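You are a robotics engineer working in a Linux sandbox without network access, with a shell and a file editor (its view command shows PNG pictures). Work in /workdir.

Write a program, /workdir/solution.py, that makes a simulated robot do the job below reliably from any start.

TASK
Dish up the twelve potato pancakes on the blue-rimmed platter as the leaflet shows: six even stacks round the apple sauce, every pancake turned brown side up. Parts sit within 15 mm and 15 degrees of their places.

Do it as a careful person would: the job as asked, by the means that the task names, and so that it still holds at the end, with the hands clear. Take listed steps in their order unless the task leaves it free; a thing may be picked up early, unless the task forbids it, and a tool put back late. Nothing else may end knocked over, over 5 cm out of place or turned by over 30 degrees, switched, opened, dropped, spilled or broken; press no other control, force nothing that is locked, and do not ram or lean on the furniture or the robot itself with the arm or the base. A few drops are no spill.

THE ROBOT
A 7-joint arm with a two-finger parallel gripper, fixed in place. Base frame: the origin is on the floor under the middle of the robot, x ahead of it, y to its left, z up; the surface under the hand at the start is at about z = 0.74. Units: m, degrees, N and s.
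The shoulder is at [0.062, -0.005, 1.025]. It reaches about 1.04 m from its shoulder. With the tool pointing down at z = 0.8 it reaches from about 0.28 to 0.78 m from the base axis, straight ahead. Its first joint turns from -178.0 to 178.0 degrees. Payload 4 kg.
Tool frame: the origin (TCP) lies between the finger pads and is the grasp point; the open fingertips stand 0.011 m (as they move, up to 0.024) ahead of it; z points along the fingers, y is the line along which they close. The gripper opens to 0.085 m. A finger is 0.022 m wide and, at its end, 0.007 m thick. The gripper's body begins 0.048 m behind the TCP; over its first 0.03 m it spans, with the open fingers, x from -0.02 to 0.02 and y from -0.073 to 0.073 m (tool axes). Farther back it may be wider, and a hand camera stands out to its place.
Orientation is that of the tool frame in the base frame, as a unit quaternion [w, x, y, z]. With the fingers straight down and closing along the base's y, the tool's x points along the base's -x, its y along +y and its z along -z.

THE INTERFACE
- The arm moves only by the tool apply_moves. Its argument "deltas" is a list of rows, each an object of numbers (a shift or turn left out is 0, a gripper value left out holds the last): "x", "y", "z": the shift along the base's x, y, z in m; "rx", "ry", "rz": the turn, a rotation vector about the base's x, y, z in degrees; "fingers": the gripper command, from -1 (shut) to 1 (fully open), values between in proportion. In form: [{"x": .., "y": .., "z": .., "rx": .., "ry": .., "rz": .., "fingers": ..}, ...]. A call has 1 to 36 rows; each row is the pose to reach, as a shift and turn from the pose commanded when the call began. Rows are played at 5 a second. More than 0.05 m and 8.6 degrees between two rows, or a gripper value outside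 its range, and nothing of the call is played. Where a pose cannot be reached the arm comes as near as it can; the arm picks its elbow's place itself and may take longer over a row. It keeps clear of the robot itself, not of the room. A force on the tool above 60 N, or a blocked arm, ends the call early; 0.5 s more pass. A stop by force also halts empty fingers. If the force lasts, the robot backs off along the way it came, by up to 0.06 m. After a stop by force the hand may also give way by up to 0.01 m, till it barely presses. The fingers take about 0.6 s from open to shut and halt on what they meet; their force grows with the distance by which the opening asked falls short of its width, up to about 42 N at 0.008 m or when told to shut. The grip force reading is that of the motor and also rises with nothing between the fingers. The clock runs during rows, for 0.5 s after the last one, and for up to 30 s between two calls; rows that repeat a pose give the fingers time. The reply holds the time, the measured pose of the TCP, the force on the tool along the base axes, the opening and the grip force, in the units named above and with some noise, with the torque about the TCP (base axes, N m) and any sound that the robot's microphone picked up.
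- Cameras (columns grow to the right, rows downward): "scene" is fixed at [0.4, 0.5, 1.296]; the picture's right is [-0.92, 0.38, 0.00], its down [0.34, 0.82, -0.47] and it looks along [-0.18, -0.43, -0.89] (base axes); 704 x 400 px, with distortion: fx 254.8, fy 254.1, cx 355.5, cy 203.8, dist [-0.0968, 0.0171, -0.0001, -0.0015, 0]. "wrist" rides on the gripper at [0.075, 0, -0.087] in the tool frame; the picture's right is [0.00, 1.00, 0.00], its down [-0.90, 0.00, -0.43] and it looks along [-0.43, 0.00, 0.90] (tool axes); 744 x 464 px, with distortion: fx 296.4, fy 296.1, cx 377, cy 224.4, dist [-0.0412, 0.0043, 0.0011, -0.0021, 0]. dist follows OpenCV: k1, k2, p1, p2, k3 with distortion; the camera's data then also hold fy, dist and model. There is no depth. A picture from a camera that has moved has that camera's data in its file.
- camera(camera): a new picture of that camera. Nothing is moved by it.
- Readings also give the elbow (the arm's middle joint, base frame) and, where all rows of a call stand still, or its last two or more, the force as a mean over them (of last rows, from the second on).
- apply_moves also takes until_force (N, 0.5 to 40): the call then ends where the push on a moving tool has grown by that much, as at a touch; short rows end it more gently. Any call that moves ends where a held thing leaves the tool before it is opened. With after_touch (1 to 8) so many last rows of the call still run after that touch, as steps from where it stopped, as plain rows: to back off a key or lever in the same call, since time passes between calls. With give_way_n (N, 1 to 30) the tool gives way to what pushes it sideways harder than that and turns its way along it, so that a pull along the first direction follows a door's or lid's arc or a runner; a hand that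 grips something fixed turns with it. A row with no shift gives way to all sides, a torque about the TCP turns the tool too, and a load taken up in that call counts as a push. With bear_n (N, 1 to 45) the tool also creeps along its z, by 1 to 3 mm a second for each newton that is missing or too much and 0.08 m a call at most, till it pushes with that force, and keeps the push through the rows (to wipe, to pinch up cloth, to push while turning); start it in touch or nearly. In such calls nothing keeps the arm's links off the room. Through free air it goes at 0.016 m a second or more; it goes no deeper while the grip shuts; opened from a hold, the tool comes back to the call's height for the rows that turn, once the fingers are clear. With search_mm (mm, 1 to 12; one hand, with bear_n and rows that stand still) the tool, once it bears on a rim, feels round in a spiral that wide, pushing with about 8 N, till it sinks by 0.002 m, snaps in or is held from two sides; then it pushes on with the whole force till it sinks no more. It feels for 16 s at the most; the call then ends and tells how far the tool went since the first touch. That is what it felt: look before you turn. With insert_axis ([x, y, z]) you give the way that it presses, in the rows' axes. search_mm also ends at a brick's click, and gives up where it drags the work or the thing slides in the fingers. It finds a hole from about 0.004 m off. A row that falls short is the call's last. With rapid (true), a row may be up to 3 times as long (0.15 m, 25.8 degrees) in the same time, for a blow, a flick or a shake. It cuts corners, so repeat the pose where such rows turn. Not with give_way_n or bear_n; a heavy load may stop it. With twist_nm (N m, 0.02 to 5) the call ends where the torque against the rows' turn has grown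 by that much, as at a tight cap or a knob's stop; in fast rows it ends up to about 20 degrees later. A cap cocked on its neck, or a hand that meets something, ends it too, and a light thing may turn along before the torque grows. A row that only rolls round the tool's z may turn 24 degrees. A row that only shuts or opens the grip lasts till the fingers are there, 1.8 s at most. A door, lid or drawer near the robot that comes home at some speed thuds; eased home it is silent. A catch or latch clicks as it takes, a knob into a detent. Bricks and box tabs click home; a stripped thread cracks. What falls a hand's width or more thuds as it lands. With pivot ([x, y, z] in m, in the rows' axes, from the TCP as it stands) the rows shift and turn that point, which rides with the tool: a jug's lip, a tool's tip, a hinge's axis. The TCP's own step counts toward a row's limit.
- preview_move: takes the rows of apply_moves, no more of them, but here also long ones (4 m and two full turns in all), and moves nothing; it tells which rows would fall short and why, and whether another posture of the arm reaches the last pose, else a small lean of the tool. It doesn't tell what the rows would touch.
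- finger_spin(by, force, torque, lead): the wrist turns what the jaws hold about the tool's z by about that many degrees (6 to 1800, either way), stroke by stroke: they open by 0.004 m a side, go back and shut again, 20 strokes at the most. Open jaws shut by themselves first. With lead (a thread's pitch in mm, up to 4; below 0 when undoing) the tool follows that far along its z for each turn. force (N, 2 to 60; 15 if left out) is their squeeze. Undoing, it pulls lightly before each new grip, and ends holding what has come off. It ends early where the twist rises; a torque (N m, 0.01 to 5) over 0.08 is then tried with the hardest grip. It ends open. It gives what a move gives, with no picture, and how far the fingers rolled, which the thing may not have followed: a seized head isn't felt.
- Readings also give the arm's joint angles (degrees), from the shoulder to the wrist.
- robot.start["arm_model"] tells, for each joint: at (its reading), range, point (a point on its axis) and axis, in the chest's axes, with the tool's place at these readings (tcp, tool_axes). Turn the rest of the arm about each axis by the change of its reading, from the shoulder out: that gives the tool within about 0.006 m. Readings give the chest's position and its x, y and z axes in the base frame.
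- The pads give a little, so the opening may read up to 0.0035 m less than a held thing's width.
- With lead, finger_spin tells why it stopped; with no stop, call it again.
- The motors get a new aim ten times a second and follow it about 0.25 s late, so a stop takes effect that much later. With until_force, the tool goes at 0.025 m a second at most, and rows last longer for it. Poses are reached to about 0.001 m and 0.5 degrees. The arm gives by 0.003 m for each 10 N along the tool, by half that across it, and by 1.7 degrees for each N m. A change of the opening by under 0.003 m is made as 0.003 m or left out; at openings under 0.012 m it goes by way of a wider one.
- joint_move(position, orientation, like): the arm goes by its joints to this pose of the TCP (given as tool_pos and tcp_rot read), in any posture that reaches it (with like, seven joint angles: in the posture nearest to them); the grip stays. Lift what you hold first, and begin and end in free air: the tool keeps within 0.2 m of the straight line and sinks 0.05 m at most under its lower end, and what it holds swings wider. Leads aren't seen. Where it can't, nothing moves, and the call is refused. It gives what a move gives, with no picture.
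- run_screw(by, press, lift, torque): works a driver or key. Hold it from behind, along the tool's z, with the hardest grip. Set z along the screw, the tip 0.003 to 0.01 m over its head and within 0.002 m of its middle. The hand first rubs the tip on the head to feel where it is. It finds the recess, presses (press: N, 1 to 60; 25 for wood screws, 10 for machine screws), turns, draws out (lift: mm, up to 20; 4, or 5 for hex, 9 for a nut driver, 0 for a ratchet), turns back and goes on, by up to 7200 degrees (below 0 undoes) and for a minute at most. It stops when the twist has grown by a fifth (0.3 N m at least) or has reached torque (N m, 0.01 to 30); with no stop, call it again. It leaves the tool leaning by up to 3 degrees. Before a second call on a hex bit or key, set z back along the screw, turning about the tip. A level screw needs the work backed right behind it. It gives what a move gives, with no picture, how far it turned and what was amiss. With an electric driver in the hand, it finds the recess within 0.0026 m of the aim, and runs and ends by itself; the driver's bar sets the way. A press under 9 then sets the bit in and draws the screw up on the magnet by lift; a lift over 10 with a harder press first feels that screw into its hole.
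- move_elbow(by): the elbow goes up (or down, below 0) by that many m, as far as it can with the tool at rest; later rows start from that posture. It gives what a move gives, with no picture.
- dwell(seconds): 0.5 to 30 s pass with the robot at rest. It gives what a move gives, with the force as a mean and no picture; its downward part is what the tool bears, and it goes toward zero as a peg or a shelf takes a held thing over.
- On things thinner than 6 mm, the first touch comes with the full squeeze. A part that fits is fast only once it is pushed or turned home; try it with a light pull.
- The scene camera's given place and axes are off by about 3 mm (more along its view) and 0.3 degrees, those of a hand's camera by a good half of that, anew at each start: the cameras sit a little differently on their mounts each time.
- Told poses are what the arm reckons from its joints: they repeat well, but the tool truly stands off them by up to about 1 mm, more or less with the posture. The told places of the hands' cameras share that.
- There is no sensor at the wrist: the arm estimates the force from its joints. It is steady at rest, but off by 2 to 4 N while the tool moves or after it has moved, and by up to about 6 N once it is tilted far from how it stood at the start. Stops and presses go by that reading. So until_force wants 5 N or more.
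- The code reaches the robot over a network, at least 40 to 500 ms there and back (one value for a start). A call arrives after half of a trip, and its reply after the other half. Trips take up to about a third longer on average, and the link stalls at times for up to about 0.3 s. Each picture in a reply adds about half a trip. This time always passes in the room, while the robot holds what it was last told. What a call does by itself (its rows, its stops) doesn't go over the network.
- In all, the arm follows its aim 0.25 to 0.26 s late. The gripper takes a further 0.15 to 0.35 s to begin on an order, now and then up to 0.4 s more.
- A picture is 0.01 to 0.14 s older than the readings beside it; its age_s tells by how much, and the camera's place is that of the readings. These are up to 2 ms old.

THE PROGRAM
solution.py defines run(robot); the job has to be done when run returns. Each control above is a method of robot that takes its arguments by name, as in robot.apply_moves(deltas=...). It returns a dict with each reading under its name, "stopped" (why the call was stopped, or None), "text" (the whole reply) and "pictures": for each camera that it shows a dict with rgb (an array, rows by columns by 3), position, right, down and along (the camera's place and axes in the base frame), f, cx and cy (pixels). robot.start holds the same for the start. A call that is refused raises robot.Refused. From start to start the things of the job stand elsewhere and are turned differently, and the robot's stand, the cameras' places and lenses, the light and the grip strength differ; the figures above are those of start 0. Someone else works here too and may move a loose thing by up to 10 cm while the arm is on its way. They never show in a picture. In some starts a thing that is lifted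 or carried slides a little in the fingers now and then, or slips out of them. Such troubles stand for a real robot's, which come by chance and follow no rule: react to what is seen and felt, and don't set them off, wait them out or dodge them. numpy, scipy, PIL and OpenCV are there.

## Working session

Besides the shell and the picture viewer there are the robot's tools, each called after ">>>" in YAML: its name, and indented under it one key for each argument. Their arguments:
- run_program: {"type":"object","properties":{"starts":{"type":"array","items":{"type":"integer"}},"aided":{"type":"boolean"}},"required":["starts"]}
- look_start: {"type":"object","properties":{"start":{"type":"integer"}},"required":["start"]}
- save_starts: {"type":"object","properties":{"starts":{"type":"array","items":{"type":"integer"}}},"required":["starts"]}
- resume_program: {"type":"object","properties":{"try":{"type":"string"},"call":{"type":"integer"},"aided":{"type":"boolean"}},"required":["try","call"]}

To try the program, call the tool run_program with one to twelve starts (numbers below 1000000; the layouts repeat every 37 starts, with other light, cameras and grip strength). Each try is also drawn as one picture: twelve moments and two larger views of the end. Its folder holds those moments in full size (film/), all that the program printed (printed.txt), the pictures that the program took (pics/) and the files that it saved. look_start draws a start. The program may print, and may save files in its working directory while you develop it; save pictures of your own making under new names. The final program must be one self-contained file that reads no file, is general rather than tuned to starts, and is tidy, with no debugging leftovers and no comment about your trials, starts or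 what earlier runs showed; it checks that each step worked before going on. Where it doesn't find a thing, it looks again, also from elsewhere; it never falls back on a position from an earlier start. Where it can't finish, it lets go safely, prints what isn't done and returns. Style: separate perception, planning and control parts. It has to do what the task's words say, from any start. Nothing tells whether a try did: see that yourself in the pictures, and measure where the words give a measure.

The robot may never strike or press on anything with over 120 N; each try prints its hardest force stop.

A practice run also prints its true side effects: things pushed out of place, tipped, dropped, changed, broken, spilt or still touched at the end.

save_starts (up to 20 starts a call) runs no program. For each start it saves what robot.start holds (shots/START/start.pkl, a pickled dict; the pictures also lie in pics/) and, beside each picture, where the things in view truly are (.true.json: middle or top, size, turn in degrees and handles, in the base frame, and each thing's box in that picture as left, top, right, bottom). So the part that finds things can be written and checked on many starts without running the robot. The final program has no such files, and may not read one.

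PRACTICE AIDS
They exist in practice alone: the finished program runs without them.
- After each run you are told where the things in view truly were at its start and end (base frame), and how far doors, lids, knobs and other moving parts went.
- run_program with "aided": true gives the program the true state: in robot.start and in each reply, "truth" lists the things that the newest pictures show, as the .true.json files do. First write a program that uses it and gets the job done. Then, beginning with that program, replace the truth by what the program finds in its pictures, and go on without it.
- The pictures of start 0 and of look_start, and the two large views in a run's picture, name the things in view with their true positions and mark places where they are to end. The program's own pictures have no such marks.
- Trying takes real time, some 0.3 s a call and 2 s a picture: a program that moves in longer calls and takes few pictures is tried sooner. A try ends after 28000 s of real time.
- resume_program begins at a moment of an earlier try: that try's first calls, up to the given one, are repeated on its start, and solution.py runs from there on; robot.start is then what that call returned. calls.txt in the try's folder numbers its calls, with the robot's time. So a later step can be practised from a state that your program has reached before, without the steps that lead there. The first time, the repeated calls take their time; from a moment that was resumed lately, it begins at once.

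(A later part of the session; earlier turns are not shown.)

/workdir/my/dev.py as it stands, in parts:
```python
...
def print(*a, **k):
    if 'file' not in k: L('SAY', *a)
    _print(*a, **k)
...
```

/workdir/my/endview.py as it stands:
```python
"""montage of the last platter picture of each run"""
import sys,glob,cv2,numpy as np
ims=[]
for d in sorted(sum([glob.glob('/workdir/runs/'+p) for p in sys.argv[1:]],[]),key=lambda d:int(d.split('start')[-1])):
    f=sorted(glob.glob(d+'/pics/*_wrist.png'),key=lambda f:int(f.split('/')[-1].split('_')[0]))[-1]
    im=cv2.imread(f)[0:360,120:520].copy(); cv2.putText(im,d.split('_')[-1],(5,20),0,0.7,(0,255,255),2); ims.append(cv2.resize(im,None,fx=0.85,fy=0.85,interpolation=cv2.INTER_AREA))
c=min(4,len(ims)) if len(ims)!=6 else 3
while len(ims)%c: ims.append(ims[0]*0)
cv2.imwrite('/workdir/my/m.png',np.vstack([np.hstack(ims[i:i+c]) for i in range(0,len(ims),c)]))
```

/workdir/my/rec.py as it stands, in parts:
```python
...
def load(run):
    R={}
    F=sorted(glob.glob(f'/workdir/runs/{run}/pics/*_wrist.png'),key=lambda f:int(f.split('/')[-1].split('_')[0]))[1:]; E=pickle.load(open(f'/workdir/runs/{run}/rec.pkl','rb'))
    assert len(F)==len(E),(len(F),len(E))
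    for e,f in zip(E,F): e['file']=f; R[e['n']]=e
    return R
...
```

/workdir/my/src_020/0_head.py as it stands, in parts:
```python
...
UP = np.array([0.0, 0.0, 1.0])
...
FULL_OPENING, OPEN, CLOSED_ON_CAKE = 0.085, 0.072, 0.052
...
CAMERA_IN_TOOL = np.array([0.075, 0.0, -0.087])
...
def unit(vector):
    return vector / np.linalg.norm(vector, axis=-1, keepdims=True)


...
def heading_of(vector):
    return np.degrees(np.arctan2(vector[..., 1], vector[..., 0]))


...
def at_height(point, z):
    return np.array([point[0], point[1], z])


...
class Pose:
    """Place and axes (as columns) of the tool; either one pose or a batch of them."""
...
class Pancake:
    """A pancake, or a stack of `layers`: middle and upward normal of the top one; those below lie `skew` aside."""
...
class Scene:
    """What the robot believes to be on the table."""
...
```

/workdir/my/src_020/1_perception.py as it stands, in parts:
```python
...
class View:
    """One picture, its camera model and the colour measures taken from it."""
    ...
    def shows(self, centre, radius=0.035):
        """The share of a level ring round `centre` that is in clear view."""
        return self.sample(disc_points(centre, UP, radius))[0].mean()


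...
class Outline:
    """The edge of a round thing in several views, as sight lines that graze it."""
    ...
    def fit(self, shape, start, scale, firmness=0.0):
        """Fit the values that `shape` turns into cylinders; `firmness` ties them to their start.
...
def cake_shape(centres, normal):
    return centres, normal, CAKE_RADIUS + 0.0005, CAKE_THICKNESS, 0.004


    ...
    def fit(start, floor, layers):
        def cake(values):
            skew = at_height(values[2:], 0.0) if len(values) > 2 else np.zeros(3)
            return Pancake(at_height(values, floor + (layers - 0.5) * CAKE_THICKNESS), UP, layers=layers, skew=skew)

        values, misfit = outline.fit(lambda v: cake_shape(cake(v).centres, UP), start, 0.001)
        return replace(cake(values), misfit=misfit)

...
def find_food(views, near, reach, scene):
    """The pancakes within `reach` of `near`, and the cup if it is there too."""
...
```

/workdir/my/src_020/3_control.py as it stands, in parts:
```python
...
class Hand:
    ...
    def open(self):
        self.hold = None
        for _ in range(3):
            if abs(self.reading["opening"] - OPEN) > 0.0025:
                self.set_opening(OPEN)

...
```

```bash
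cd /workdir; python3 my/endview.py '021*'; ls runs/021_start58/pics | grep wrist.png | tr '\n' ' ' | sed 's/_wrist.png//g'; cat runs/021_start58/pics/$(ls runs/021_start58/pics | grep wrist.json | tail -1) | head -c 900; echo; awk '{printf "%s ", substr($4,1,1)}' runs/021_start58/calls.txt | tr -d ' ' | fold -w 100
```

```text
000 004 006 008 011 013 016 018 022 031 039 042 044 047 051 060 068 070 072 075 079 088 096 098 100 103 106 115 122 124 127 129 132 142 144 151 153 155 158 162 170 172 179 181 184 186 190 198 200 208 210 212 214 217 228 236 238 242 249 256 258 260 262 265 273 279 281 284 286 289 298 304 306 310 317 323 326 328 330 333 344 350 352 355 363 369 371 373 375 379 389 397 399 402 409 418 420 422 424 427 436 443 445 448 455 462 464 466 468 470 472 474 476 478 480 482 484 486 489 491 493 495 497 499 501 503 505 507 509 511 513 515 518 520 522 524 526 528 530 532 534 536 538 {"position": [0.4783, 0.2497, 1.0654], "right": [0.6138, -0.7895, 0.0005], "down": [-0.7608, -0.5913, 0.2673], "along": [-0.2107, -0.1644, -0.9636], "f": 296.4, "cx": 377.0, "cy": 224.4, "fy": 296.1, "dist": [-0.0412, 0.0043, 0.0011, -0.0021, 0], "model": "radial", "age_s": 0.047}
ajcjcjcjcjcjcacjacaaddaacaaaajcacjcacjacaaddajcaaaajcacjcacjacaaddajcaaaajcacjcacjacaaddajcaaaajcacj
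cacjacaaddaajcjcaaaajcacjcacjacaaddajcjcaaaajcacacacjacaaddajcjcaaaajjcacjcacjacaaddaaacaaaajjcacjac
aaddajcaaaajcacjcacjacaaddajcaaaajcacjcacjacaaddajjcaaaajcacjacaaddajcaaaajcacjcacjacaaddajjjjcaaaaj
cacjacaaddajcaaaajcacjcacjacaaddajjjjcaaaajjcacjacaaddajcaaaaaajcacjcacjacaaddajjjcaaaajcacjacaaddaj
caaaajcacjcjcjcjcjcjcjcjcacjcjcjcjcjcjcjcjcacjcjcjcjcjcjcjcjcacjcjcjcjcjcjcjcjcac
```

View /workdir/my/m.png

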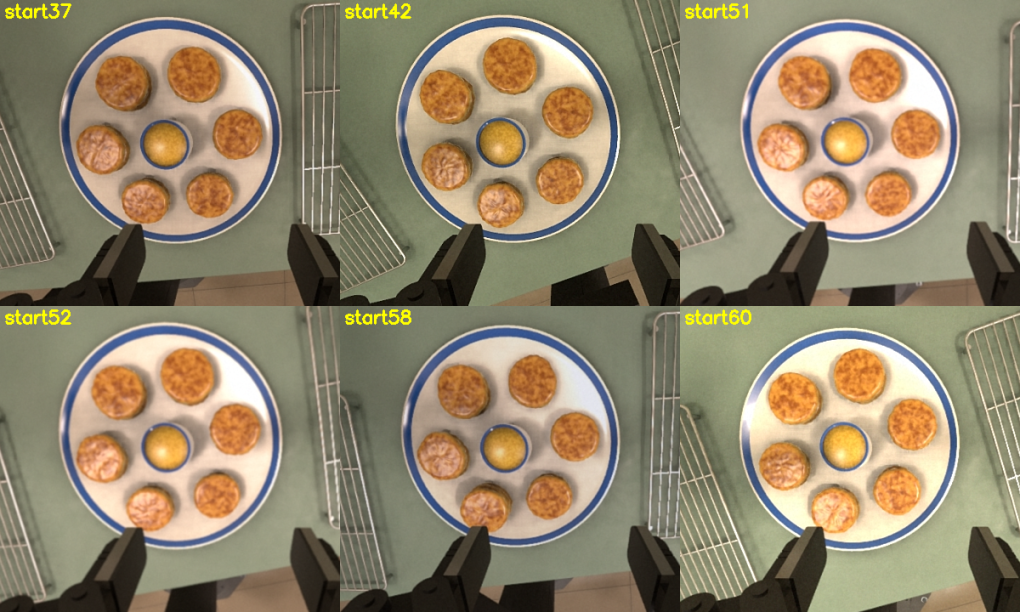

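```bash
cd /workdir && cat > my/plain.py <<'E'
"""helpers for runs of the plain build: views from pics/*.json"""
import json
exec(open('/workdir/my/rec.py').read().split("if __name__")[0])
_C=np.array([[0,1,0],unit(np.array([-0.9,0,-0.43])),unit(np.array([-0.43,0,0.9]))])
def pview(run,n,opening=OPEN):
    f=f'/workdir/runs/{run}/pics/{n:03d}_wrist'; c=json.load(open(f+'.json')); c['rgb']=cv2.imread(f+'.png')[:,:,::-1]
    ax=np.array([c[k] for k in('right','down','along')]).T@_C
    return View(c,Pose(np.array(c['position'])-ax@CAMERA_IN_TOOL,ax),opening)
def numbers(run): return sorted(int(f.split('/')[-1].split('_')[0]) for f in glob.glob(f'/workdir/runs/{run}/pics/*_wrist.png'))
def platter_pairs(run):
    N=numbers(run); P=[np.array(json.load(open(f'/workdir/runs/{run}/pics/{n:03d}_wrist.json'))['position']) for n in N]
    return [(N[i],N[i+1]) for i in range(len(N)-1) if abs(np.linalg.norm(P[i]-P[i+1])-0.12)<0.004 and abs(P[i][2]-P[i+1][2])<0.003 and 1.04<P[i][2]<1.08]
E
python3 - <<'E'
exec(open('/workdir/my/plain.py').read())
run='021_start58'; sc=Scene(platter=np.array([0.423,0.281,0.746]),cup=np.array([0.423,0.281,0.766]))
for ns in platter_pairs(run)[1:]:
    V=[pview(run,n) for n in ns]; f,c=find_food(V,sc.platter,0.155,sc); sc.pancakes=f
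    print(ns,' '.join('%d:L%d%s t%.0f m%.2f v%d sk%.0f |'%(heading_of(k.centre-sc.platter)%360,k.layers,'B' if k.brown_up else 'P',k.tilt,k.misfit,k.seen_by,1000*np.linalg.norm(k.skew)) for k in sorted(f,key=lambda k:heading_of(k.centre-sc.platter)%360)))
    o=Outline(V,np.array([0.345,0.26,0.76]))
    if len(o)>20: print('      near:',len(o),o.spokes_in_view,[round(o.fit(lambda v:cake_shape(Pancake(at_height(v,0.74+0.012*k),UP,layers=k).centres,UP),np.array([0.345,0.26]),0.001)[1],2) for k in (1,2,3)], [round(v.shows(np.array([0.345,0.26,0.764])),2) for v in V])
E
```

```text
(68, 70) 17:L1B t0 m0.13 v2 sk0 |
(96, 98) 17:L1B t0 m0.14 v2 sk0 | 317:L1B t0 m0.16 v2 sk0 |
(122, 124) 17:L1B t0 m0.11 v2 sk0 | 75:L1B t0 m0.10 v2 sk0 | 317:L1B t0 m0.12 v2 sk0 |
(151, 153) 17:L1B t0 m0.14 v2 sk0 | 75:L1B t0 m0.12 v2 sk0 | 134:L1B t0 m0.13 v2 sk0 | 317:L1B t0 m0.18 v2 sk0 |
(179, 181) 17:L1B t0 m0.11 v2 sk0 | 76:L1B t0 m0.10 v2 sk0 | 134:L1B t0 m0.11 v2 sk0 | 255:L1B t0 m0.14 v2 sk0 | 317:L1B t0 m0.12 v2 sk0 |
(208, 210) 17:L1B t0 m0.13 v2 sk0 | 75:L1B t0 m0.12 v2 sk0 | 134:L1B t0 m0.12 v2 sk0 | 193:L1B t0 m0.10 v2 sk0 | 255:L1B t0 m0.18 v2 sk0 | 317:L1B t0 m0.12 v2 sk0 |
      near: 92 92 [np.float64(0.11), np.float64(0.41), np.float64(0.5)] [np.float64(1.0), np.float64(0.81)]
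(256, 258) 17:L1B t0 m0.12 v2 sk0 | 75:L1B t0 m0.10 v2 sk0 | 134:L1B t0 m0.16 v2 sk0 | 194:L1B t0 m0.14 v2 sk0 | 255:L1B t0 m0.12 v2 sk0 | 317:L1B t0 m0.15 v2 sk0 |
      near: 94 94 [np.float64(0.14), np.float64(0.42), np.float64(0.5)] [np.float64(1.0), np.float64(0.89)]
(279, 281) 17:L1B t0 m0.14 v2 sk0 | 76:L1B t0 m0.12 v2 sk0 | 134:L1B t0 m0.18 v2 sk0 | 194:L1B t0 m0.08 v2 sk0 | 255:L1B t0 m0.17 v2 sk0 | 317:L1B t0 m0.15 v2 sk0 |
      near: 86 86 [np.float64(0.08), np.float64(0.17), np.float64(0.38)] [np.float64(1.0), np.float64(0.81)]
(323, 326) 17:L1B t0 m0.15 v2 sk0 | 76:L1B t0 m0.10 v2 sk0 | 134:L1B t0 m0.18 v2 sk0 | 194:L1B t0 m0.09 v2 sk0 | 255:L1B t0 m0.18 v2 sk0 | 317:L1B t0 m0.15 v2 sk0 |
      near: 88 88 [np.float64(0.1), np.float64(0.15), np.float64(0.39)] [np.float64(1.0), np.float64(0.83)]
(369, 371) 17:L1B t0 m0.10 v2 sk0 | 76:L2B t0 m0.09 v2 sk0 | 133:L2B t0 m0.14 v2 sk0 | 194:L1B t0 m0.10 v2 sk0 | 255:L1B t0 m0.13 v2 sk0 | 317:L2B t0 m0.09 v2 sk0 |
      near: 87 87 [np.float64(0.1), np.float64(0.12), np.float64(0.37)] [np.float64(1.0), np.float64(0.83)]
(418, 420) 17:L1B t0 m0.14 v2 sk0 | 76:L2B t0 m0.11 v2 sk0 | 133:L2B t0 m0.16 v2 sk0 | 194:L2B t0 m0.12 v2 sk0 | 255:L1B t0 m0.16 v2 sk0 | 317:L2B t0 m0.12 v2 sk0 |
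      near: 87 87 [np.float64(0.33), np.float64(0.11), np.float64(0.15)] [np.float64(1.0), np.float64(0.81)]
(462, 464) 17:L1B t0 m0.12 v2 sk0 | 76:L2B t0 m0.11 v2 sk0 | 134:L2B t0 m0.16 v2 sk0 | 194:L2B t0 m0.12 v2 sk0 | 254:L1B t0 m0.13 v2 sk0 | 317:L2B t0 m0.10 v2 sk0 |
      near: 87 87 [np.float64(0.35), np.float64(0.11), np.float64(0.13)] [np.float64(1.0), np.float64(0.83)]
(480, 482) 17:L1B t0 m0.11 v2 sk0 | 76:L2B t0 m0.11 v2 sk0 | 133:L2B t0 m0.15 v2 sk0 | 194:L2B t0 m0.13 v2 sk0 | 254:L1B t0 m0.16 v2 sk0 | 317:L2B t0 m0.10 v2 sk0 |
      near: 86 86 [np.float64(0.35), np.float64(0.12), np.float64(0.13)] [np.float64(1.0), np.float64(0.81)]
(499, 501) 17:L1B t0 m0.13 v2 sk0 | 76:L2B t0 m0.11 v2 sk0 | 133:L2B t0 m0.16 v2 sk0 | 194:L2B t0 m0.13 v2 sk0 | 254:L1B t0 m0.15 v2 sk0 | 317:L2B t0 m0.11 v2 sk0 |
      near: 86 86 [np.float64(0.36), np.float64(0.13), np.float64(0.14)] [np.float64(1.0), np.float64(0.78)]
(518, 520) 17:L1B t0 m0.11 v2 sk0 | 76:L2B t0 m0.11 v2 sk0 | 133:L2B t0 m0.14 v2 sk0 | 194:L2B t0 m0.12 v2 sk0 | 254:L1B t0 m0.14 v2 sk0 | 317:L2B t0 m0.10 v2 sk0 |
      near: 86 86 [np.float64(0.35), np.float64(0.13), np.float64(0.14)] [np.float64(1.0), np.float64(0.78)]
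(536, 538) 17:L1B t0 m0.11 v2 sk0 | 76:L2B t0 m0.11 v2 sk0 | 133:L2B t0 m0.16 v2 sk0 | 194:L2B t0 m0.12 v2 sk0 | 254:L1B t0 m0.14 v2 sk0 | 317:L2B t0 m0.11 v2 sk0 |
      near: 86 86 [np.float64(0.35), np.float64(0.12), np.float64(0.13)] [np.float64(1.0), np.float64(0.81)]
```

```bash
cd /workdir; wc -l my/src/*.py; cat my/src/0_head.py; cat my/src/1_perception.py
```

```text
  238 my/src/0_head.py
  481 my/src/1_perception.py
  386 my/src/2_planning.py
  138 my/src/3_control.py
  272 my/src/4_job.py
 1515 total
"""Dish up twelve potato pancakes in six stacks round the apple sauce, brown side up.

The order is the leaflet's: the cup goes to the middle of the platter, then come a
ring of six pancakes and a second ring on top.  A pancake that lies pale side up is
taken with the hand leaning one way, stood on a rack with the hand leaning the other
way, and left to tip over; then it is served like the others.

Parts: shared geometry, perception, planning, control, and the job itself.
Lengths are in m, angles in degrees, places in the base frame.
"""
from contextlib import suppress
from dataclasses import dataclass, field, replace
from functools import cache

import cv2
import numpy as np
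from scipy.optimize import least_squares
from scipy.spatial.transform import Rotation

# ============================================================================
# Shared geometry
# ============================================================================

UP = np.array([0.0, 0.0, 1.0])

TABLE = 0.74
RACK_TOP = TABLE + 0.018
RACK_HALF = np.array([0.137, 0.092])
PLATTER_FLOOR = TABLE + 0.006
PLATTER_RIM = TABLE + 0.016
PLATTER_RADIUS = 0.135
PLATTER_FLAT_RADIUS = 0.112
BLUE_BAND_RADIUS, BLUE_BAND_Z = 0.1265, TABLE + 0.0135
CAKE_RADIUS, CAKE_THICKNESS = 0.029, 0.012
CUP_RADIUS, CUP_HEIGHT = 0.027, 0.040
SAUCE_RADIUS, SAUCE_ABOVE_MIDDLE = 0.0225, 0.018
LEAFLET_HALF_WIDTH, LEAFLET_DEPTH, LEAFLET_HEIGHT, LEAFLET_LEAN = 0.21, 0.20, 0.27, 26.0

STACKS, LAYERS = 6, 2
RING_RADIUS = 0.081

FULL_OPENING, OPEN, CLOSED_ON_CAKE = 0.085, 0.072, 0.052
PAD_HALF_WIDTH = 0.011
CAMERA_IN_TOOL = np.array([0.075, 0.0, -0.087])


class Setback(Exception):
    """A step did not work out; the job looks again and goes on from what it sees."""


def unit(vector):
    return vector / np.linalg.norm(vector, axis=-1, keepdims=True)


def bearing(degrees):
    """Level unit vector(s) that point to the given compass angle(s)."""
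    angle = np.radians(degrees)
    return np.stack([np.cos(angle), np.sin(angle), np.zeros_like(angle)], axis=-1)


def heading_of(vector):
    return np.degrees(np.arctan2(vector[..., 1], vector[..., 0]))


def angle_between(a, b):
    return np.degrees(np.arccos(np.clip(np.sum(a * b, axis=-1), -1.0, 1.0)))


def level_distance(a, b):
    return np.linalg.norm(np.asarray(a)[..., :2] - np.asarray(b)[..., :2], axis=-1)


def at_height(point, z):
    return np.array([point[0], point[1], z])


def plane_axes(normal):
    """Two unit vectors that span the plane across `normal`; the first is level."""
    first = np.cross(UP, normal)
    first = unit(first) if np.linalg.norm(first) > 1e-6 else np.array([1.0, 0.0, 0.0])
    return first, np.cross(normal, first)


def disc_points(centre, normal, *radii):
    """Points on circles of the given radii round `centre`, in the plane across `normal`."""
    spokes = bearing(np.arange(0, 360, 10))[:, :2] @ np.array(plane_axes(normal))
    return centre + np.array(radii)[:, None, None] * spokes


def hand_axes(heading, tilt):
    """Tool axes, as columns: pointing down, camera toward `heading`, then leaned to raise the camera."""
    heading, tilt = np.broadcast_arrays(heading, np.radians(tilt))
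    ahead, sin, cos = bearing(heading), np.sin(tilt)[..., None], np.cos(tilt)[..., None]
    x, z = cos * ahead + sin * UP, sin * ahead - cos * UP
    return np.stack([x, np.cross(z, x), z], axis=-1)


@dataclass
class Pose:
    """Place and axes (as columns) of the tool; either one pose or a batch of them."""
    place: np.ndarray
    axes: np.ndarray

    def __getitem__(self, index):
        return Pose(self.place[index], self.axes[index])

    def shifted(self, by):
        return Pose(self.place + by, self.axes)

    def to_base(self, points):
        return points @ np.swapaxes(self.axes, -1, -2) + self.place[..., None, :]


@dataclass
class Hold:
    """How a thing sits in the hand: its middle in the tool frame, and the hand's tilt that levels it."""
    centre: np.ndarray
    tilt: float
    is_cup: bool = False

    @property
    def normal(self):
        return hand_axes(0.0, self.tilt)[2]

    def rim(self):
        """Points round the thing's upper and lower edge, in the tool frame."""
        radius, height = (CUP_RADIUS, CUP_HEIGHT) if self.is_cup else (CAKE_RADIUS, CAKE_THICKNESS)
        ring = radius * bearing(np.arange(0, 360, 30))
        return self.centre + np.vstack([ring + height / 2 * UP, ring - height / 2 * UP]) @ hand_axes(0.0, self.tilt)


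@dataclass(eq=False)
class Pancake:
    """A pancake, or a stack of `layers`: middle and upward normal of the top one; those below lie `skew` aside."""
    centre: np.ndarray
    normal: np.ndarray
    brown_up: bool = True
    layers: int = 1
    misfit: float = 0.0
    seen_by: int = 0
    skew: np.ndarray = field(default_factory=lambda: np.zeros(3))

    @property
    def tilt(self):
        return angle_between(self.normal, UP)

    @property
    def centres(self):
        """The middles of all layers, from the top down."""
        depth = np.arange(self.layers)[:, None]
        return self.centre - depth * CAKE_THICKNESS * UP + (depth > 0) * self.skew


@dataclass(eq=False)
class Placed:
    """Where the middle of a rack or of a straight edge is, and its heading; an edge heads away from the robot."""
    centre: np.ndarray
    heading: float

    def local(self, points):
        offset = np.asarray(points)[..., :2] - self.centre[:2]
        return np.stack([offset @ bearing(self.heading + turn)[:2] for turn in (0, 90)], axis=-1)


@dataclass
class Scene:
    """What the robot believes to be on the table."""
    platter: np.ndarray = None
    cup: np.ndarray = None
    leaflet: Placed = None
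    table_edge: Placed = None
    racks: list = field(default_factory=list)
    pancakes: list = field(default_factory=list)

    @property
    def outward(self):
        """The heading straight across the table."""
        edge = self.table_edge or self.leaflet
        return edge.heading if edge else heading_of(self.platter)

    def on_platter(self, point):
        return level_distance(point, self.platter) < PLATTER_FLAT_RADIUS

    def without(self, thing):
        """The scene once the cup, a pancake or the top of a stack has been taken away."""
        if not isinstance(thing, Pancake):
            return replace(self, cup=None)
        rest = [cake for cake in self.pancakes if cake is not thing]
        if thing.layers > 1:
            rest.append(Pancake(thing.centres[1], UP, layers=thing.layers - 1))
        return replace(self, pancakes=rest)

    def with_pancake_at(self, place):
        """The scene once a pancake has been laid at `place`, on whatever lay there."""
        under = [cake for cake in self.pancakes if level_distance(cake.centre, place) < CAKE_RADIUS]
        top = Pancake(place, UP, layers=1 + sum(cake.layers for cake in under))
        return replace(self, pancakes=[cake for cake in self.pancakes if cake not in under] + [top])


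def fingertip(opening):
    """How far the fingertips stand ahead of the TCP; they advance as they close."""
    link = 0.0571
    return np.sqrt(link ** 2 - (opening / 2 - 0.005) ** 2) - 0.032


def prism(outline, x_from, x_to):
    return np.array([(x, y, z) for y, z in outline for x in (x_from, x_to)])


def block(x_from, x_to, half_y, z_from, z_to):
    return prism([(y, z) for y in (-half_y, half_y) for z in (z_from, z_to)], x_from, x_to)


def finger_parts(opening):
    """Corners of the two fingers, in the tool frame."""
    y, z = opening / 2, fingertip(opening)
    outline = [(y, z), (y + 0.007, z), (y + 0.014, z - 0.009), (y + 0.014, z - 0.038), (y, z - 0.038)]
    finger = prism(outline, -PAD_HALF_WIDTH, PAD_HALF_WIDTH)
    return [finger, finger * [1, -1, 1]]


def knuckle_parts(opening):
    """Corners of the links behind the fingers and of the palm, in the tool frame."""
    y, z = opening / 2, fingertip(opening)
    outline = [(y + 0.002, z - 0.036), (y + 0.018, z - 0.036), (y + 0.031, z - 0.043),
               (0.07, -0.09), (0.0, -0.09), (0.0, -0.07)]
    links = prism(outline, -0.02, 0.02)
    return [links, links * [1, -1, 1], block(-0.02, 0.02, 0.022, -0.09, -0.048)]


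def wrist_parts():
    """Corners of the rest of the hand: connector, camera, its housing and the wrist tube."""
    camera = np.array([(x, y, z) for y in (-0.016, 0.016)
                       for x, z in ((0.089, -0.081), (0.097, -0.102), (0.04, -0.125), (0.06, -0.092))])
    tube = np.vstack([radius * bearing(np.arange(0, 360, 45)) + z * UP
                      for radius, z in ((0.04, -0.10), (0.05, -0.35))])
    return [block(-0.056, -0.03, 0.016, -0.12, -0.08), camera, block(0.03, 0.082, 0.05, -0.165, -0.14), tube]


# ============================================================================
# Perception
# ============================================================================

FOOD_WARMTH = 0.26      # colour measures, all relative to the green of the table
BLUE_WARMTH = -0.35
BROWN_REDNESS = 0.29
SAUCE_YELLOWNESS = 0.32
GOOD_MISFIT, DOUBTFUL_MISFIT, WORST_MISFIT, WORST_MISFIT_ON_PLATTER = 0.15, 0.3, 0.45, 0.6
CLEAR_GAIN = 0.05       # in misfit
ON_RIM_FROM = 0.092     # a pancake this far from the platter's middle is tilted by the rim
SAME_STACK = 0.012      # between the middles of its layers
MOST_SWELL = 2.0        # mm
SQUEEZED_LOOK = np.array([-0.001, 0.002, -1.0])     # how far a squeezed pancake seems to have slid


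class View:
    """One picture, its camera model and the colour measures taken from it."""

    def __init__(self, picture, tool=None, opening=FULL_OPENING):
        self.origin = np.array(picture["position"], float)
        self.axes = np.array([picture[name] for name in ("right", "down", "along")], float)
        self.focal = np.array([picture["f"], picture.get("fy", picture["f"])])
        self.principal = np.array([picture["cx"], picture["cy"]])
        self.distortion = np.array(picture.get("dist", np.zeros(5)), float)
        rgb = cv2.GaussianBlur(np.asarray(picture["rgb"], np.float32), (0, 0), 0.8)
        self.clear = np.ones(rgb.shape[:2], np.float32)
        if tool is not None:
            self._mask_hand(tool, opening)
        red, green, blue = cv2.split(np.log(rgb + 6))
        redness, yellowness = red - green, green - blue
        table = self._table_colour(redness, yellowness, rgb[..., 1])
        redness, yellowness = redness - table[0], yellowness - table[1]
        off_green = cv2.GaussianBlur(np.hypot(redness, yellowness), (0, 0), 1.0)
        red_cut_off, green_cut_off = cv2.split(np.clip((rgb[..., :2] - 238) / 12, 0, 1))
        self.redness = redness + red_cut_off * np.maximum(0.16 - redness, 0)
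        self.yellowness = yellowness + green_cut_off * 0.12
        self.warmth = self.redness + self.yellowness
        self.food = ((self.warmth > FOOD_WARMTH) & (rgb[..., 0] > 0.7 * table[2])).astype(np.float32)
        self.blue = (self.warmth < BLUE_WARMTH).astype(np.float32)
        self.green = (off_green < 0.11).astype(np.float32)
        ridges = cv2.morphologyEx(red, cv2.MORPH_TOPHAT, np.ones((7, 7), np.uint8))
        self.wire = np.clip(ridges / 0.15, 0, 1) * (1 - np.maximum(self.food, self.blue))

    def _mask_hand(self, tool, opening):
        for corners in finger_parts(opening) + knuckle_parts(opening):
            local = (tool.to_base(corners) - self.origin) @ self.axes.T
            pixels = local[:, :2] / local[:, 2:] * self.focal + self.principal
            cv2.fillConvexPoly(self.clear, cv2.convexHull(pixels.astype(np.int32)), 0)
        self.clear = cv2.erode(self.clear, np.ones((13, 13), np.uint8))

    def _table_colour(self, redness, yellowness, brightness):
        """The commonest greenish colour; it serves as the picture's white balance."""
        greenish = ((yellowness - redness > 0.1) & (yellowness > 0.03) & (yellowness < 0.4)
                    & (redness < 0.17) & (brightness > 40) & (brightness < 215) & (self.clear > 0))
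        if greenish.sum() < 500:
            return 0.0, 0.22, 100.0
        return [np.median(measure[greenish]) for measure in (redness, yellowness, brightness)]

    def project(self, points):
        """Pixels of base-frame points; points outside the lens's field land far off the picture."""
        local = (points - self.origin) @ self.axes.T
        depth = np.maximum(local[..., 2], 1e-4)
        x, y = local[..., 0] / depth, local[..., 1] / depth
        k1, k2, p1, p2, k3 = self.distortion
        r2 = np.minimum(x * x + y * y, 10.0)
        radial = 1 + r2 * (k1 + r2 * (k2 + r2 * k3))
        bent = np.stack([x * radial + 2 * p1 * x * y + p2 * (r2 + 2 * x * x),
                         y * radial + 2 * p2 * x * y + p1 * (r2 + 2 * y * y)], axis=-1)
        return np.where((r2 < 4.0)[..., None], bent * self.focal + self.principal, -1e3)

    def sample(self, points, *measures):
        """Whether each point is in clear view, then the named measures there."""
        pixels = np.atleast_2d(self.project(points).T).T.astype(np.float32)
        pixels = pixels.reshape(-1, *pixels.shape[-2:]) if pixels.ndim < 3 else pixels
        values = [cv2.remap(getattr(self, name), pixels, None, cv2.INTER_LINEAR).reshape(points.shape[:-1])
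                  for name in ("clear", *measures)]
        return [values[0] > 0.99, *values[1:]]

    def shows(self, centre, radius=0.035):
        """The share of a level ring round `centre` that is in clear view."""
        return self.sample(disc_points(centre, UP, radius))[0].mean()


class Grid:
    """A square map of the table, seen from above."""

    def __init__(self, centre, reach, cell):
        self.cell = cell
        self.corner = np.asarray(centre[:2]) - reach
        self.size = int(round(2 * reach / cell)) + 1
        self.xy = self.corner + cell * np.moveaxis(np.indices((self.size, self.size)), 0, -1)

    def points(self, z):
        return np.dstack([self.xy, np.full(self.xy.shape[:2], z)])

    def index(self, points):
        cells = np.clip(np.rint((points[..., :2] - self.corner) / self.cell), 0, self.size - 1).astype(int)
        return cells[..., 0], cells[..., 1]

    def paint(self, views, measure, z):
        """A measure's mean over the views on the plane at height z, and where it is known."""
        total, count = np.zeros((2, self.size, self.size), np.float32)
        points = self.points(z)
        for view in views:
            clear, values = view.sample(points, measure)
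            total += clear * values
            count += clear
        return total / np.maximum(count, 1), count > 0

    def match(self, image, *zones):
        """For each cell, the weighted means of `image` over (weight, mask) zones centred there."""
        kernel = sum(weight * mask / mask.sum() for weight, mask in zones)
        return cv2.filter2D(image.astype(np.float32), -1, kernel.astype(np.float32),
                            borderType=cv2.BORDER_CONSTANT)
< truncated lines 362-431 >
...s, platter):
    """The leaflet's front edge, with table before and beside it."""
    def zones(local):
        behind, aside = local[..., 0], np.abs(local[..., 1]) - LEAFLET_HALF_WIDTH
        return ((0.4, (aside < 0) & (behind < -0.003) & (behind > -0.025)),
                (-0.4, (aside < 0) & (behind > 0.003) & (behind < 0.025)),
                (0.2, (aside > 0.012) & (aside < 0.04) & (np.abs(behind - 0.01) < 0.015)))

    return find_border(views, platter, zones, 1, 0.5)


def find_table_edge(views, platter):
    """The table's edge on the robot's side."""
    def zones(local):
        behind, along = local[..., 0], np.abs(local[..., 1]) < 0.25
        return (0.5, along & (behind > 0) & (behind < 0.015)), (-0.5, along & (behind < 0) & (behind > -0.03))

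    return find_border(views, platter, zones, -1, 0.35)


def find_blobs(views, near, reach):
    """Places where something of a pancake's or the sauce's colour and size may lie."""
    grid = Grid(near, reach + 0.06, 0.002)
    points = grid.points(RACK_TOP + 0.005)
    distance = np.linalg.norm(grid.offsets(0.05), axis=-1)
    blobs = []
    for view in views:
        clear, food = view.sample(points, "food")
        score = grid.match(food * clear, (1, distance < 0.02), (-1, (distance > 0.038) & (distance < 0.048)))
        score = cv2.GaussianBlur(score, (0, 0), 2.0)
        peaks = (score > 0.25) & (score >= cv2.dilate(score, np.ones((17, 17), np.uint8)))
        blobs += zip(score[peaks], points[peaks])
    blobs.sort(key=lambda blob: -blob[0])
    return [place for _, place in blobs if level_distance(place, near) < reach]


class Outline:
    """The edge of a round thing in several views, as sight lines that graze it."""

    SPOKES = np.arange(0, 360, 7.5)
    RADII = np.arange(0.0, 0.046, 0.0005)
    FAN = np.radians(np.arange(-80, 81, 8))

    def __init__(self, views, centre):
        origins, planes, ends, self.spokes_in_view = [], [], [], 0
        for view in views:
            across, along = plane_axes(unit(centre - view.origin))
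            spokes = bearing(self.SPOKES)[:, :2] @ np.array([across, along])
            clear, warmth = view.sample(centre + self.RADII[:, None] * spokes[:, None], "warmth")
            if clear[:, :30].mean() < 0.7:
                continue
            half_core = np.clip(0.5 * np.median(warmth[clear & (self.RADII < 0.012)]), 0.2, 0.42)
            votes = np.clip((warmth - half_core) / 0.1, -1.5, np.where(self.RADII < 0.035, 1.0, 0.2))
            last = np.argmax(np.cumsum(clear * votes, axis=1), axis=1)
            beyond = np.minimum(last + 5, len(self.RADII) - 1)
            in_view = clear[np.arange(len(last)), beyond] & clear[np.arange(len(last)), last]
            found = in_view & (last > 4) & (last < len(self.RADII) - 4)
            self.spokes_in_view += in_view.sum()
            edge = centre + (self.RADII[last[found], None] + 0.00025) * spokes[found]
            sight = unit(edge - view.origin)
            sideways = unit(np.cross(sight, spokes[found]))
            outward = np.cross(sideways, sight)
            planes.append(np.cos(self.FAN)[:, None] * outward[:, None] + np.sin(self.FAN)[:, None] * sideways[:, None])
            ends.append(edge)
            origins.append(view.origin)
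        self.origins = origins
        self.planes = np.concatenate(planes) if planes else np.zeros((0, len(self.FAN), 3))
        self.offsets = np.einsum("nkj,nj->nk", self.planes, np.concatenate(ends) if ends else np.zeros((0, 3)))

    def __len__(self):
        return len(self.planes)

    def gaps(self, centres, normal, radius, height, rounding):
        """By how many mm each sight line passes outside one or more like cylinders with rounded edges."""
        axial = np.abs(self.planes @ normal)
        extent = ((radius - rounding) * np.sqrt(np.maximum(1 - axial ** 2, 1e-9))
                  + (height / 2 - rounding) * axial + rounding)
        return 1000 * np.min([np.max(self.offsets - self.planes @ centre - extent, axis=1)
                              for centre in np.atleast_2d(centres)], axis=0)

    def fit(self, shape, start, scale, firmness=0.0):
        """Fit the values that `shape` turns into cylinders; `firmness` ties them to their start.

        Blur makes bright things look a little larger, so a common swell is fitted too.  Gives the
        values and the misfit: 0 where all the visible edge lies on the model, 1 where none does.
        """
        def residuals(steps):
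            gaps = self.gaps(*shape(start + scale * steps[1:])) - MOST_SWELL * np.tanh(steps[0] / MOST_SWELL)
            return np.r_[gaps / np.sqrt(1 + (gaps / 2.0) ** 2), 1.5 * steps[0], firmness * steps[1:]]

        result = least_squares(residuals, np.zeros(len(start) + 1), xtol=1e-3, ftol=1e-3, max_nfev=30)
        agreement = np.sum(1 - (result.fun[:len(self)] / 2.0) ** 2)
        return start + scale * result.x[1:], 1 - agreement / max(self.spokes_in_view, 1)


def cake_shape(centres, normal):
    return centres, normal, CAKE_RADIUS + 0.0005, CAKE_THICKNESS, 0.004


def sauce_shape(cup):
    return cup + SAUCE_ABOVE_MIDDLE * UP, UP, SAUCE_RADIUS, 0.0, 0.0


def is_deep_yellow(views, place):
    """Whether the food at `place` is yellower than any pancake, at least where it doesn't shine."""
    disc = disc_points(place, UP, *np.arange(0.002, 0.018, 0.002))
    samples = [view.sample(disc, "food", "yellowness", "redness") for view in views]
    excess = np.concatenate([(yellow - red)[clear & (food > 0.5)] for clear, food, yellow, red in samples])
    return len(excess) > 30 and np.percentile(excess, 90) > SAUCE_YELLOWNESS


def is_on_table(views, place):
    """Whether the table's green shows round `place`."""
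    ring = disc_points(place, UP, 0.04, 0.05, 0.06)
    return any(np.mean(np.multiply(*view.sample(ring, "green"))) > 0.2 for view in views)


def fit_cup(views, guess, scene):
    """The middle of the upright cup near `guess`, or None; its sauce is yellower and smaller than a pancake."""
    fits = []
    for floor in floors_at(scene, guess):
        centre, misfit = at_height(guess, floor + CUP_HEIGHT / 2), 1.0
        for _ in range(3):
            outline = Outline(views, sauce_shape(centre)[0])
            if len(outline) >= 20:
                place, misfit = outline.fit(lambda v: sauce_shape(at_height(v, centre[2])), centre[:2], 0.001)
                centre = at_height(place, centre[2])
        fits.append((misfit, len(outline.origins), centre))
    misfit, seen_by, centre = min(fits, key=lambda fit: fit[0])
    expected = is_deep_yellow(views, guess) or (scene.cup is not None and level_distance(scene.cup, centre) < 0.015)
    return centre if (expected and misfit < 0.55) or (seen_by > 1 and misfit < 0.21) else None


def floors_at(scene, place):
    """The heights of what may bear a thing at `place`."""
    if scene.on_platter(place):
        return np.array([PLATTER_FLOOR])
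    if any(np.all(np.abs(rack.local(place)) < RACK_HALF - 0.015) for rack in scene.racks):
        return np.array([RACK_TOP])
    return np.array([TABLE, RACK_TOP])


def fit_flat(outline, guess, scene):
    """The level pancake or stack that fits the outline best; a stack is skew if that fits much better.

    Where two numbers of layers fit about equally well, the one that was laid there wins.
    """
    def fit(start, floor, layers):
        def cake(values):
            skew = at_height(values[2:], 0.0) if len(values) > 2 else np.zeros(3)
            return Pancake(at_height(values, floor + (layers - 0.5) * CAKE_THICKNESS), UP, layers=layers, skew=skew)

        values, misfit = outline.fit(lambda v: cake_shape(cake(v).centres, UP), start, 0.001)
        return replace(cake(values), misfit=misfit)

    def doubt(cake):
        believed = [old.layers for old in scene.pancakes if level_distance(old.centre, cake.centre) < SAME_STACK]
        return cake.misfit + CLEAR_GAIN * (cake.layers not in (believed or [1]))

    on_platter = scene.on_platter(guess)
    best = min((fit(guess[:2], floor, layers) for floor in floors_at(scene, guess)
                for layers in ((1, 2, 3) if on_platter else (1,))), key=doubt)
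    if on_platter and len(outline.origins) > 1 and best.misfit > GOOD_MISFIT:
        skew = min((fit(np.r_[guess[:2] - aside / 2, aside], PLATTER_FLOOR, layers) for layers in (2, 3)
                    for aside in 0.016 * bearing(np.arange(0, 360, 60))[:, :2]), key=doubt)
        if doubt(skew) < doubt(best) - CLEAR_GAIN:
            return skew
    return best


def fit_leaning(outline, guess, scene):
    """The freely turned pancake that fits the outline best, set down on a floor that is near enough."""
    def normal(values):
        return Rotation.from_rotvec([values[3], values[4], 0.0]).apply(UP)

    values, misfit = min((outline.fit(lambda v: cake_shape(v[:3], normal(v)), np.r_[guess, 0.6 * lean[:2]],
                                      np.array([0.001, 0.001, 0.001, 0.04, 0.04]))
                          for lean in bearing(np.arange(0, 360, 90))), key=lambda fit: fit[1])
    cake = Pancake(values[:3], normal(values) * np.sign(normal(values)[2]), misfit=misfit)
    downhill = -plane_axes(cake.normal)[1]
    foot = cake.centre + (CAKE_RADIUS - 0.004) * downhill - 0.002 * cake.normal - 0.003 * UP
    tops = [other.centre[2] + CAKE_THICKNESS / 2 for other in scene.pancakes
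            if SAME_STACK < level_distance(other.centre, cake.centre) < 2 * CAKE_RADIUS - 0.005]
    rise = min(np.r_[floors_at(scene, foot), tops] - foot[2], key=abs)
    if -CAKE_THICKNESS < rise < 0.008:
        sight = np.mean(outline.origins, axis=0) - cake.centre
        cake.centre = cake.centre + rise * sight / sight[2]
    elif rise > 0:
        cake.misfit = 1.0
    return cake


def face_redness(views, centre, normal):
    """How red the face is that `normal` points out of, in the views that show it; else None."""
    face = disc_points(centre + normal * CAKE_THICKNESS / 2, normal, 0.005, 0.011, 0.017)
    values = [redness[clear] for view in views if angle_between(unit(view.origin - centre), normal) < 80
              for clear, redness in [view.sample(face, "redness")]]
    values = np.concatenate(values) if values else []
    return np.percentile(values, 65) if len(values) > 30 else None


def fit_pancake(views, guess, scene):
    """The pancake or stack near `guess`, flat if that explains its outline; or None."""
    cake = None
    for _ in range(3):
        outline = Outline(views, guess)
        if len(outline) < 20:
            return None
        cake = fit_flat(outline, guess, scene)
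        on_rim = ON_RIM_FROM < level_distance(cake.centre, scene.platter) < PLATTER_RADIUS
        if len(outline.origins) > 1 and (on_rim or cake.misfit > GOOD_MISFIT):
            leaning = fit_leaning(outline, guess, scene)
            least_gain = -0.03 if on_rim else 0.02 if cake.misfit > DOUBTFUL_MISFIT else 2 * CLEAR_GAIN
            if (on_rim or leaning.tilt > 8) and leaning.misfit < cake.misfit - least_gain:
                cake = leaning
        moved, guess = np.linalg.norm(cake.centre + cake.skew / 2 - guess), cake.centre + cake.skew / 2
        if moved < 0.003:
            break
    worst = WORST_MISFIT_ON_PLATTER if scene.on_platter(cake.centre) else WORST_MISFIT
    if cake.misfit > (worst if cake.tilt < 60 else DOUBTFUL_MISFIT) or cake.centre[2] > TABLE + 0.06:
        return None
    redness = face_redness(views, cake.centre, cake.normal)
    if redness is None:
        cake.normal = -cake.normal
        redness = face_redness(views, cake.centre, cake.normal)
    if redness is None:
        return None
    return replace(cake, brown_up=redness > BROWN_REDNESS, seen_by=len(outline.origins))


def is_behind_leaflet(scene, place):
    if scene.leaflet is None:
        return False
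    behind, aside = scene.leaflet.local(place)
    return behind > 0 and abs(aside) < LEAFLET_HALF_WIDTH + 0.5 * behind


def find_food(views, near, reach, scene):
    """The pancakes within `reach` of `near`, and the cup if it is there too."""
    pancakes, cup, tried = [], None, []
    for place in find_blobs(views, near, reach):
        if (any(level_distance(place, other) < 0.012 for other in tried) or is_behind_leaflet(scene, place)
                or any(level_distance(place, cake.centre) < 0.025 for cake in pancakes)):
            continue
        tried.append(place)
        if level_distance(place, scene.platter) > PLATTER_RADIUS + CAKE_RADIUS and not is_on_table(views, place):
            continue
        if cup is None:
            cup = fit_cup(views, place, scene)
        if is_deep_yellow(views, place) or (cup is not None and level_distance(cup, place) < CUP_RADIUS):
            continue
        cake = fit_pancake(views, place, scene)
        if cake and all(np.linalg.norm(cake.centre - other.centre) > 0.02 for other in pancakes):
            pancakes.append(cake)
    return [cake for cake in pancakes if cup is None or level_distance(cake.centre, cup) > CUP_RADIUS], cup


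def lies_as_believed(view, thing):
    """Whether a close picture shows the pancake, or the cup, where it is believed to be.

    Either food fills that place, or, where glare hides that, its outline is found there.
    """
    centres, normal, radius, *rest = (cake_shape(thing.centres, thing.normal) if isinstance(thing, Pancake)
                                      else sauce_shape(thing[None]))
    clear, warmth = view.sample(disc_points(centres[0], normal, radius - 0.005), "warmth")
    if clear.mean() > 0.4 and np.mean(warmth[clear] > FOOD_WARMTH) > 0.9:
        return True
    outline = Outline([view], centres[0])
    if len(outline) < 10:
        return False
    shift, misfit = outline.fit(lambda by: (centres + by, normal, radius, *rest), np.zeros(3), 0.001, firmness=0.5)
    return misfit < WORST_MISFIT and np.linalg.norm(shift) < 0.008


def platter_has_moved(view, platter):
    """Whether the picture shows no blue band where it should."""
    radii = BLUE_BAND_RADIUS + np.arange(-0.004, 0.0041, 0.002)
    band = at_height(platter, BLUE_BAND_Z) + radii[:, None, None] * bearing(np.arange(0, 360, 3))
    clear, blue, food = view.sample(band, "blue", "food")
    in_view = clear.all(axis=0) & (food.max(axis=0) < 0.5)
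    return in_view.sum() > 8 and np.mean(blue.max(axis=0)[in_view] > 0.5) < 0.5


def fit_in_hand(view, tool, hold):
    """How the held pancake sits between the pads now, where it may have slid or turned; None if unclear."""
    def slid(by):
        return replace(hold, centre=hold.centre + [by[0], 0.0, by[1]], tilt=hold.tilt + by[2])

    def shape(by):
        return cake_shape(tool.place + tool.axes @ slid(by).centre, tool.axes @ slid(by).normal)

    outline = Outline([view], shape(np.zeros(3))[0])
    if len(outline) < 16:
        return None
    by, misfit = outline.fit(shape, np.zeros(3), np.array([0.001, 0.001, 2.0]), firmness=0.3)
    return slid(by - SQUEEZED_LOOK) if misfit < 0.6 else None
```

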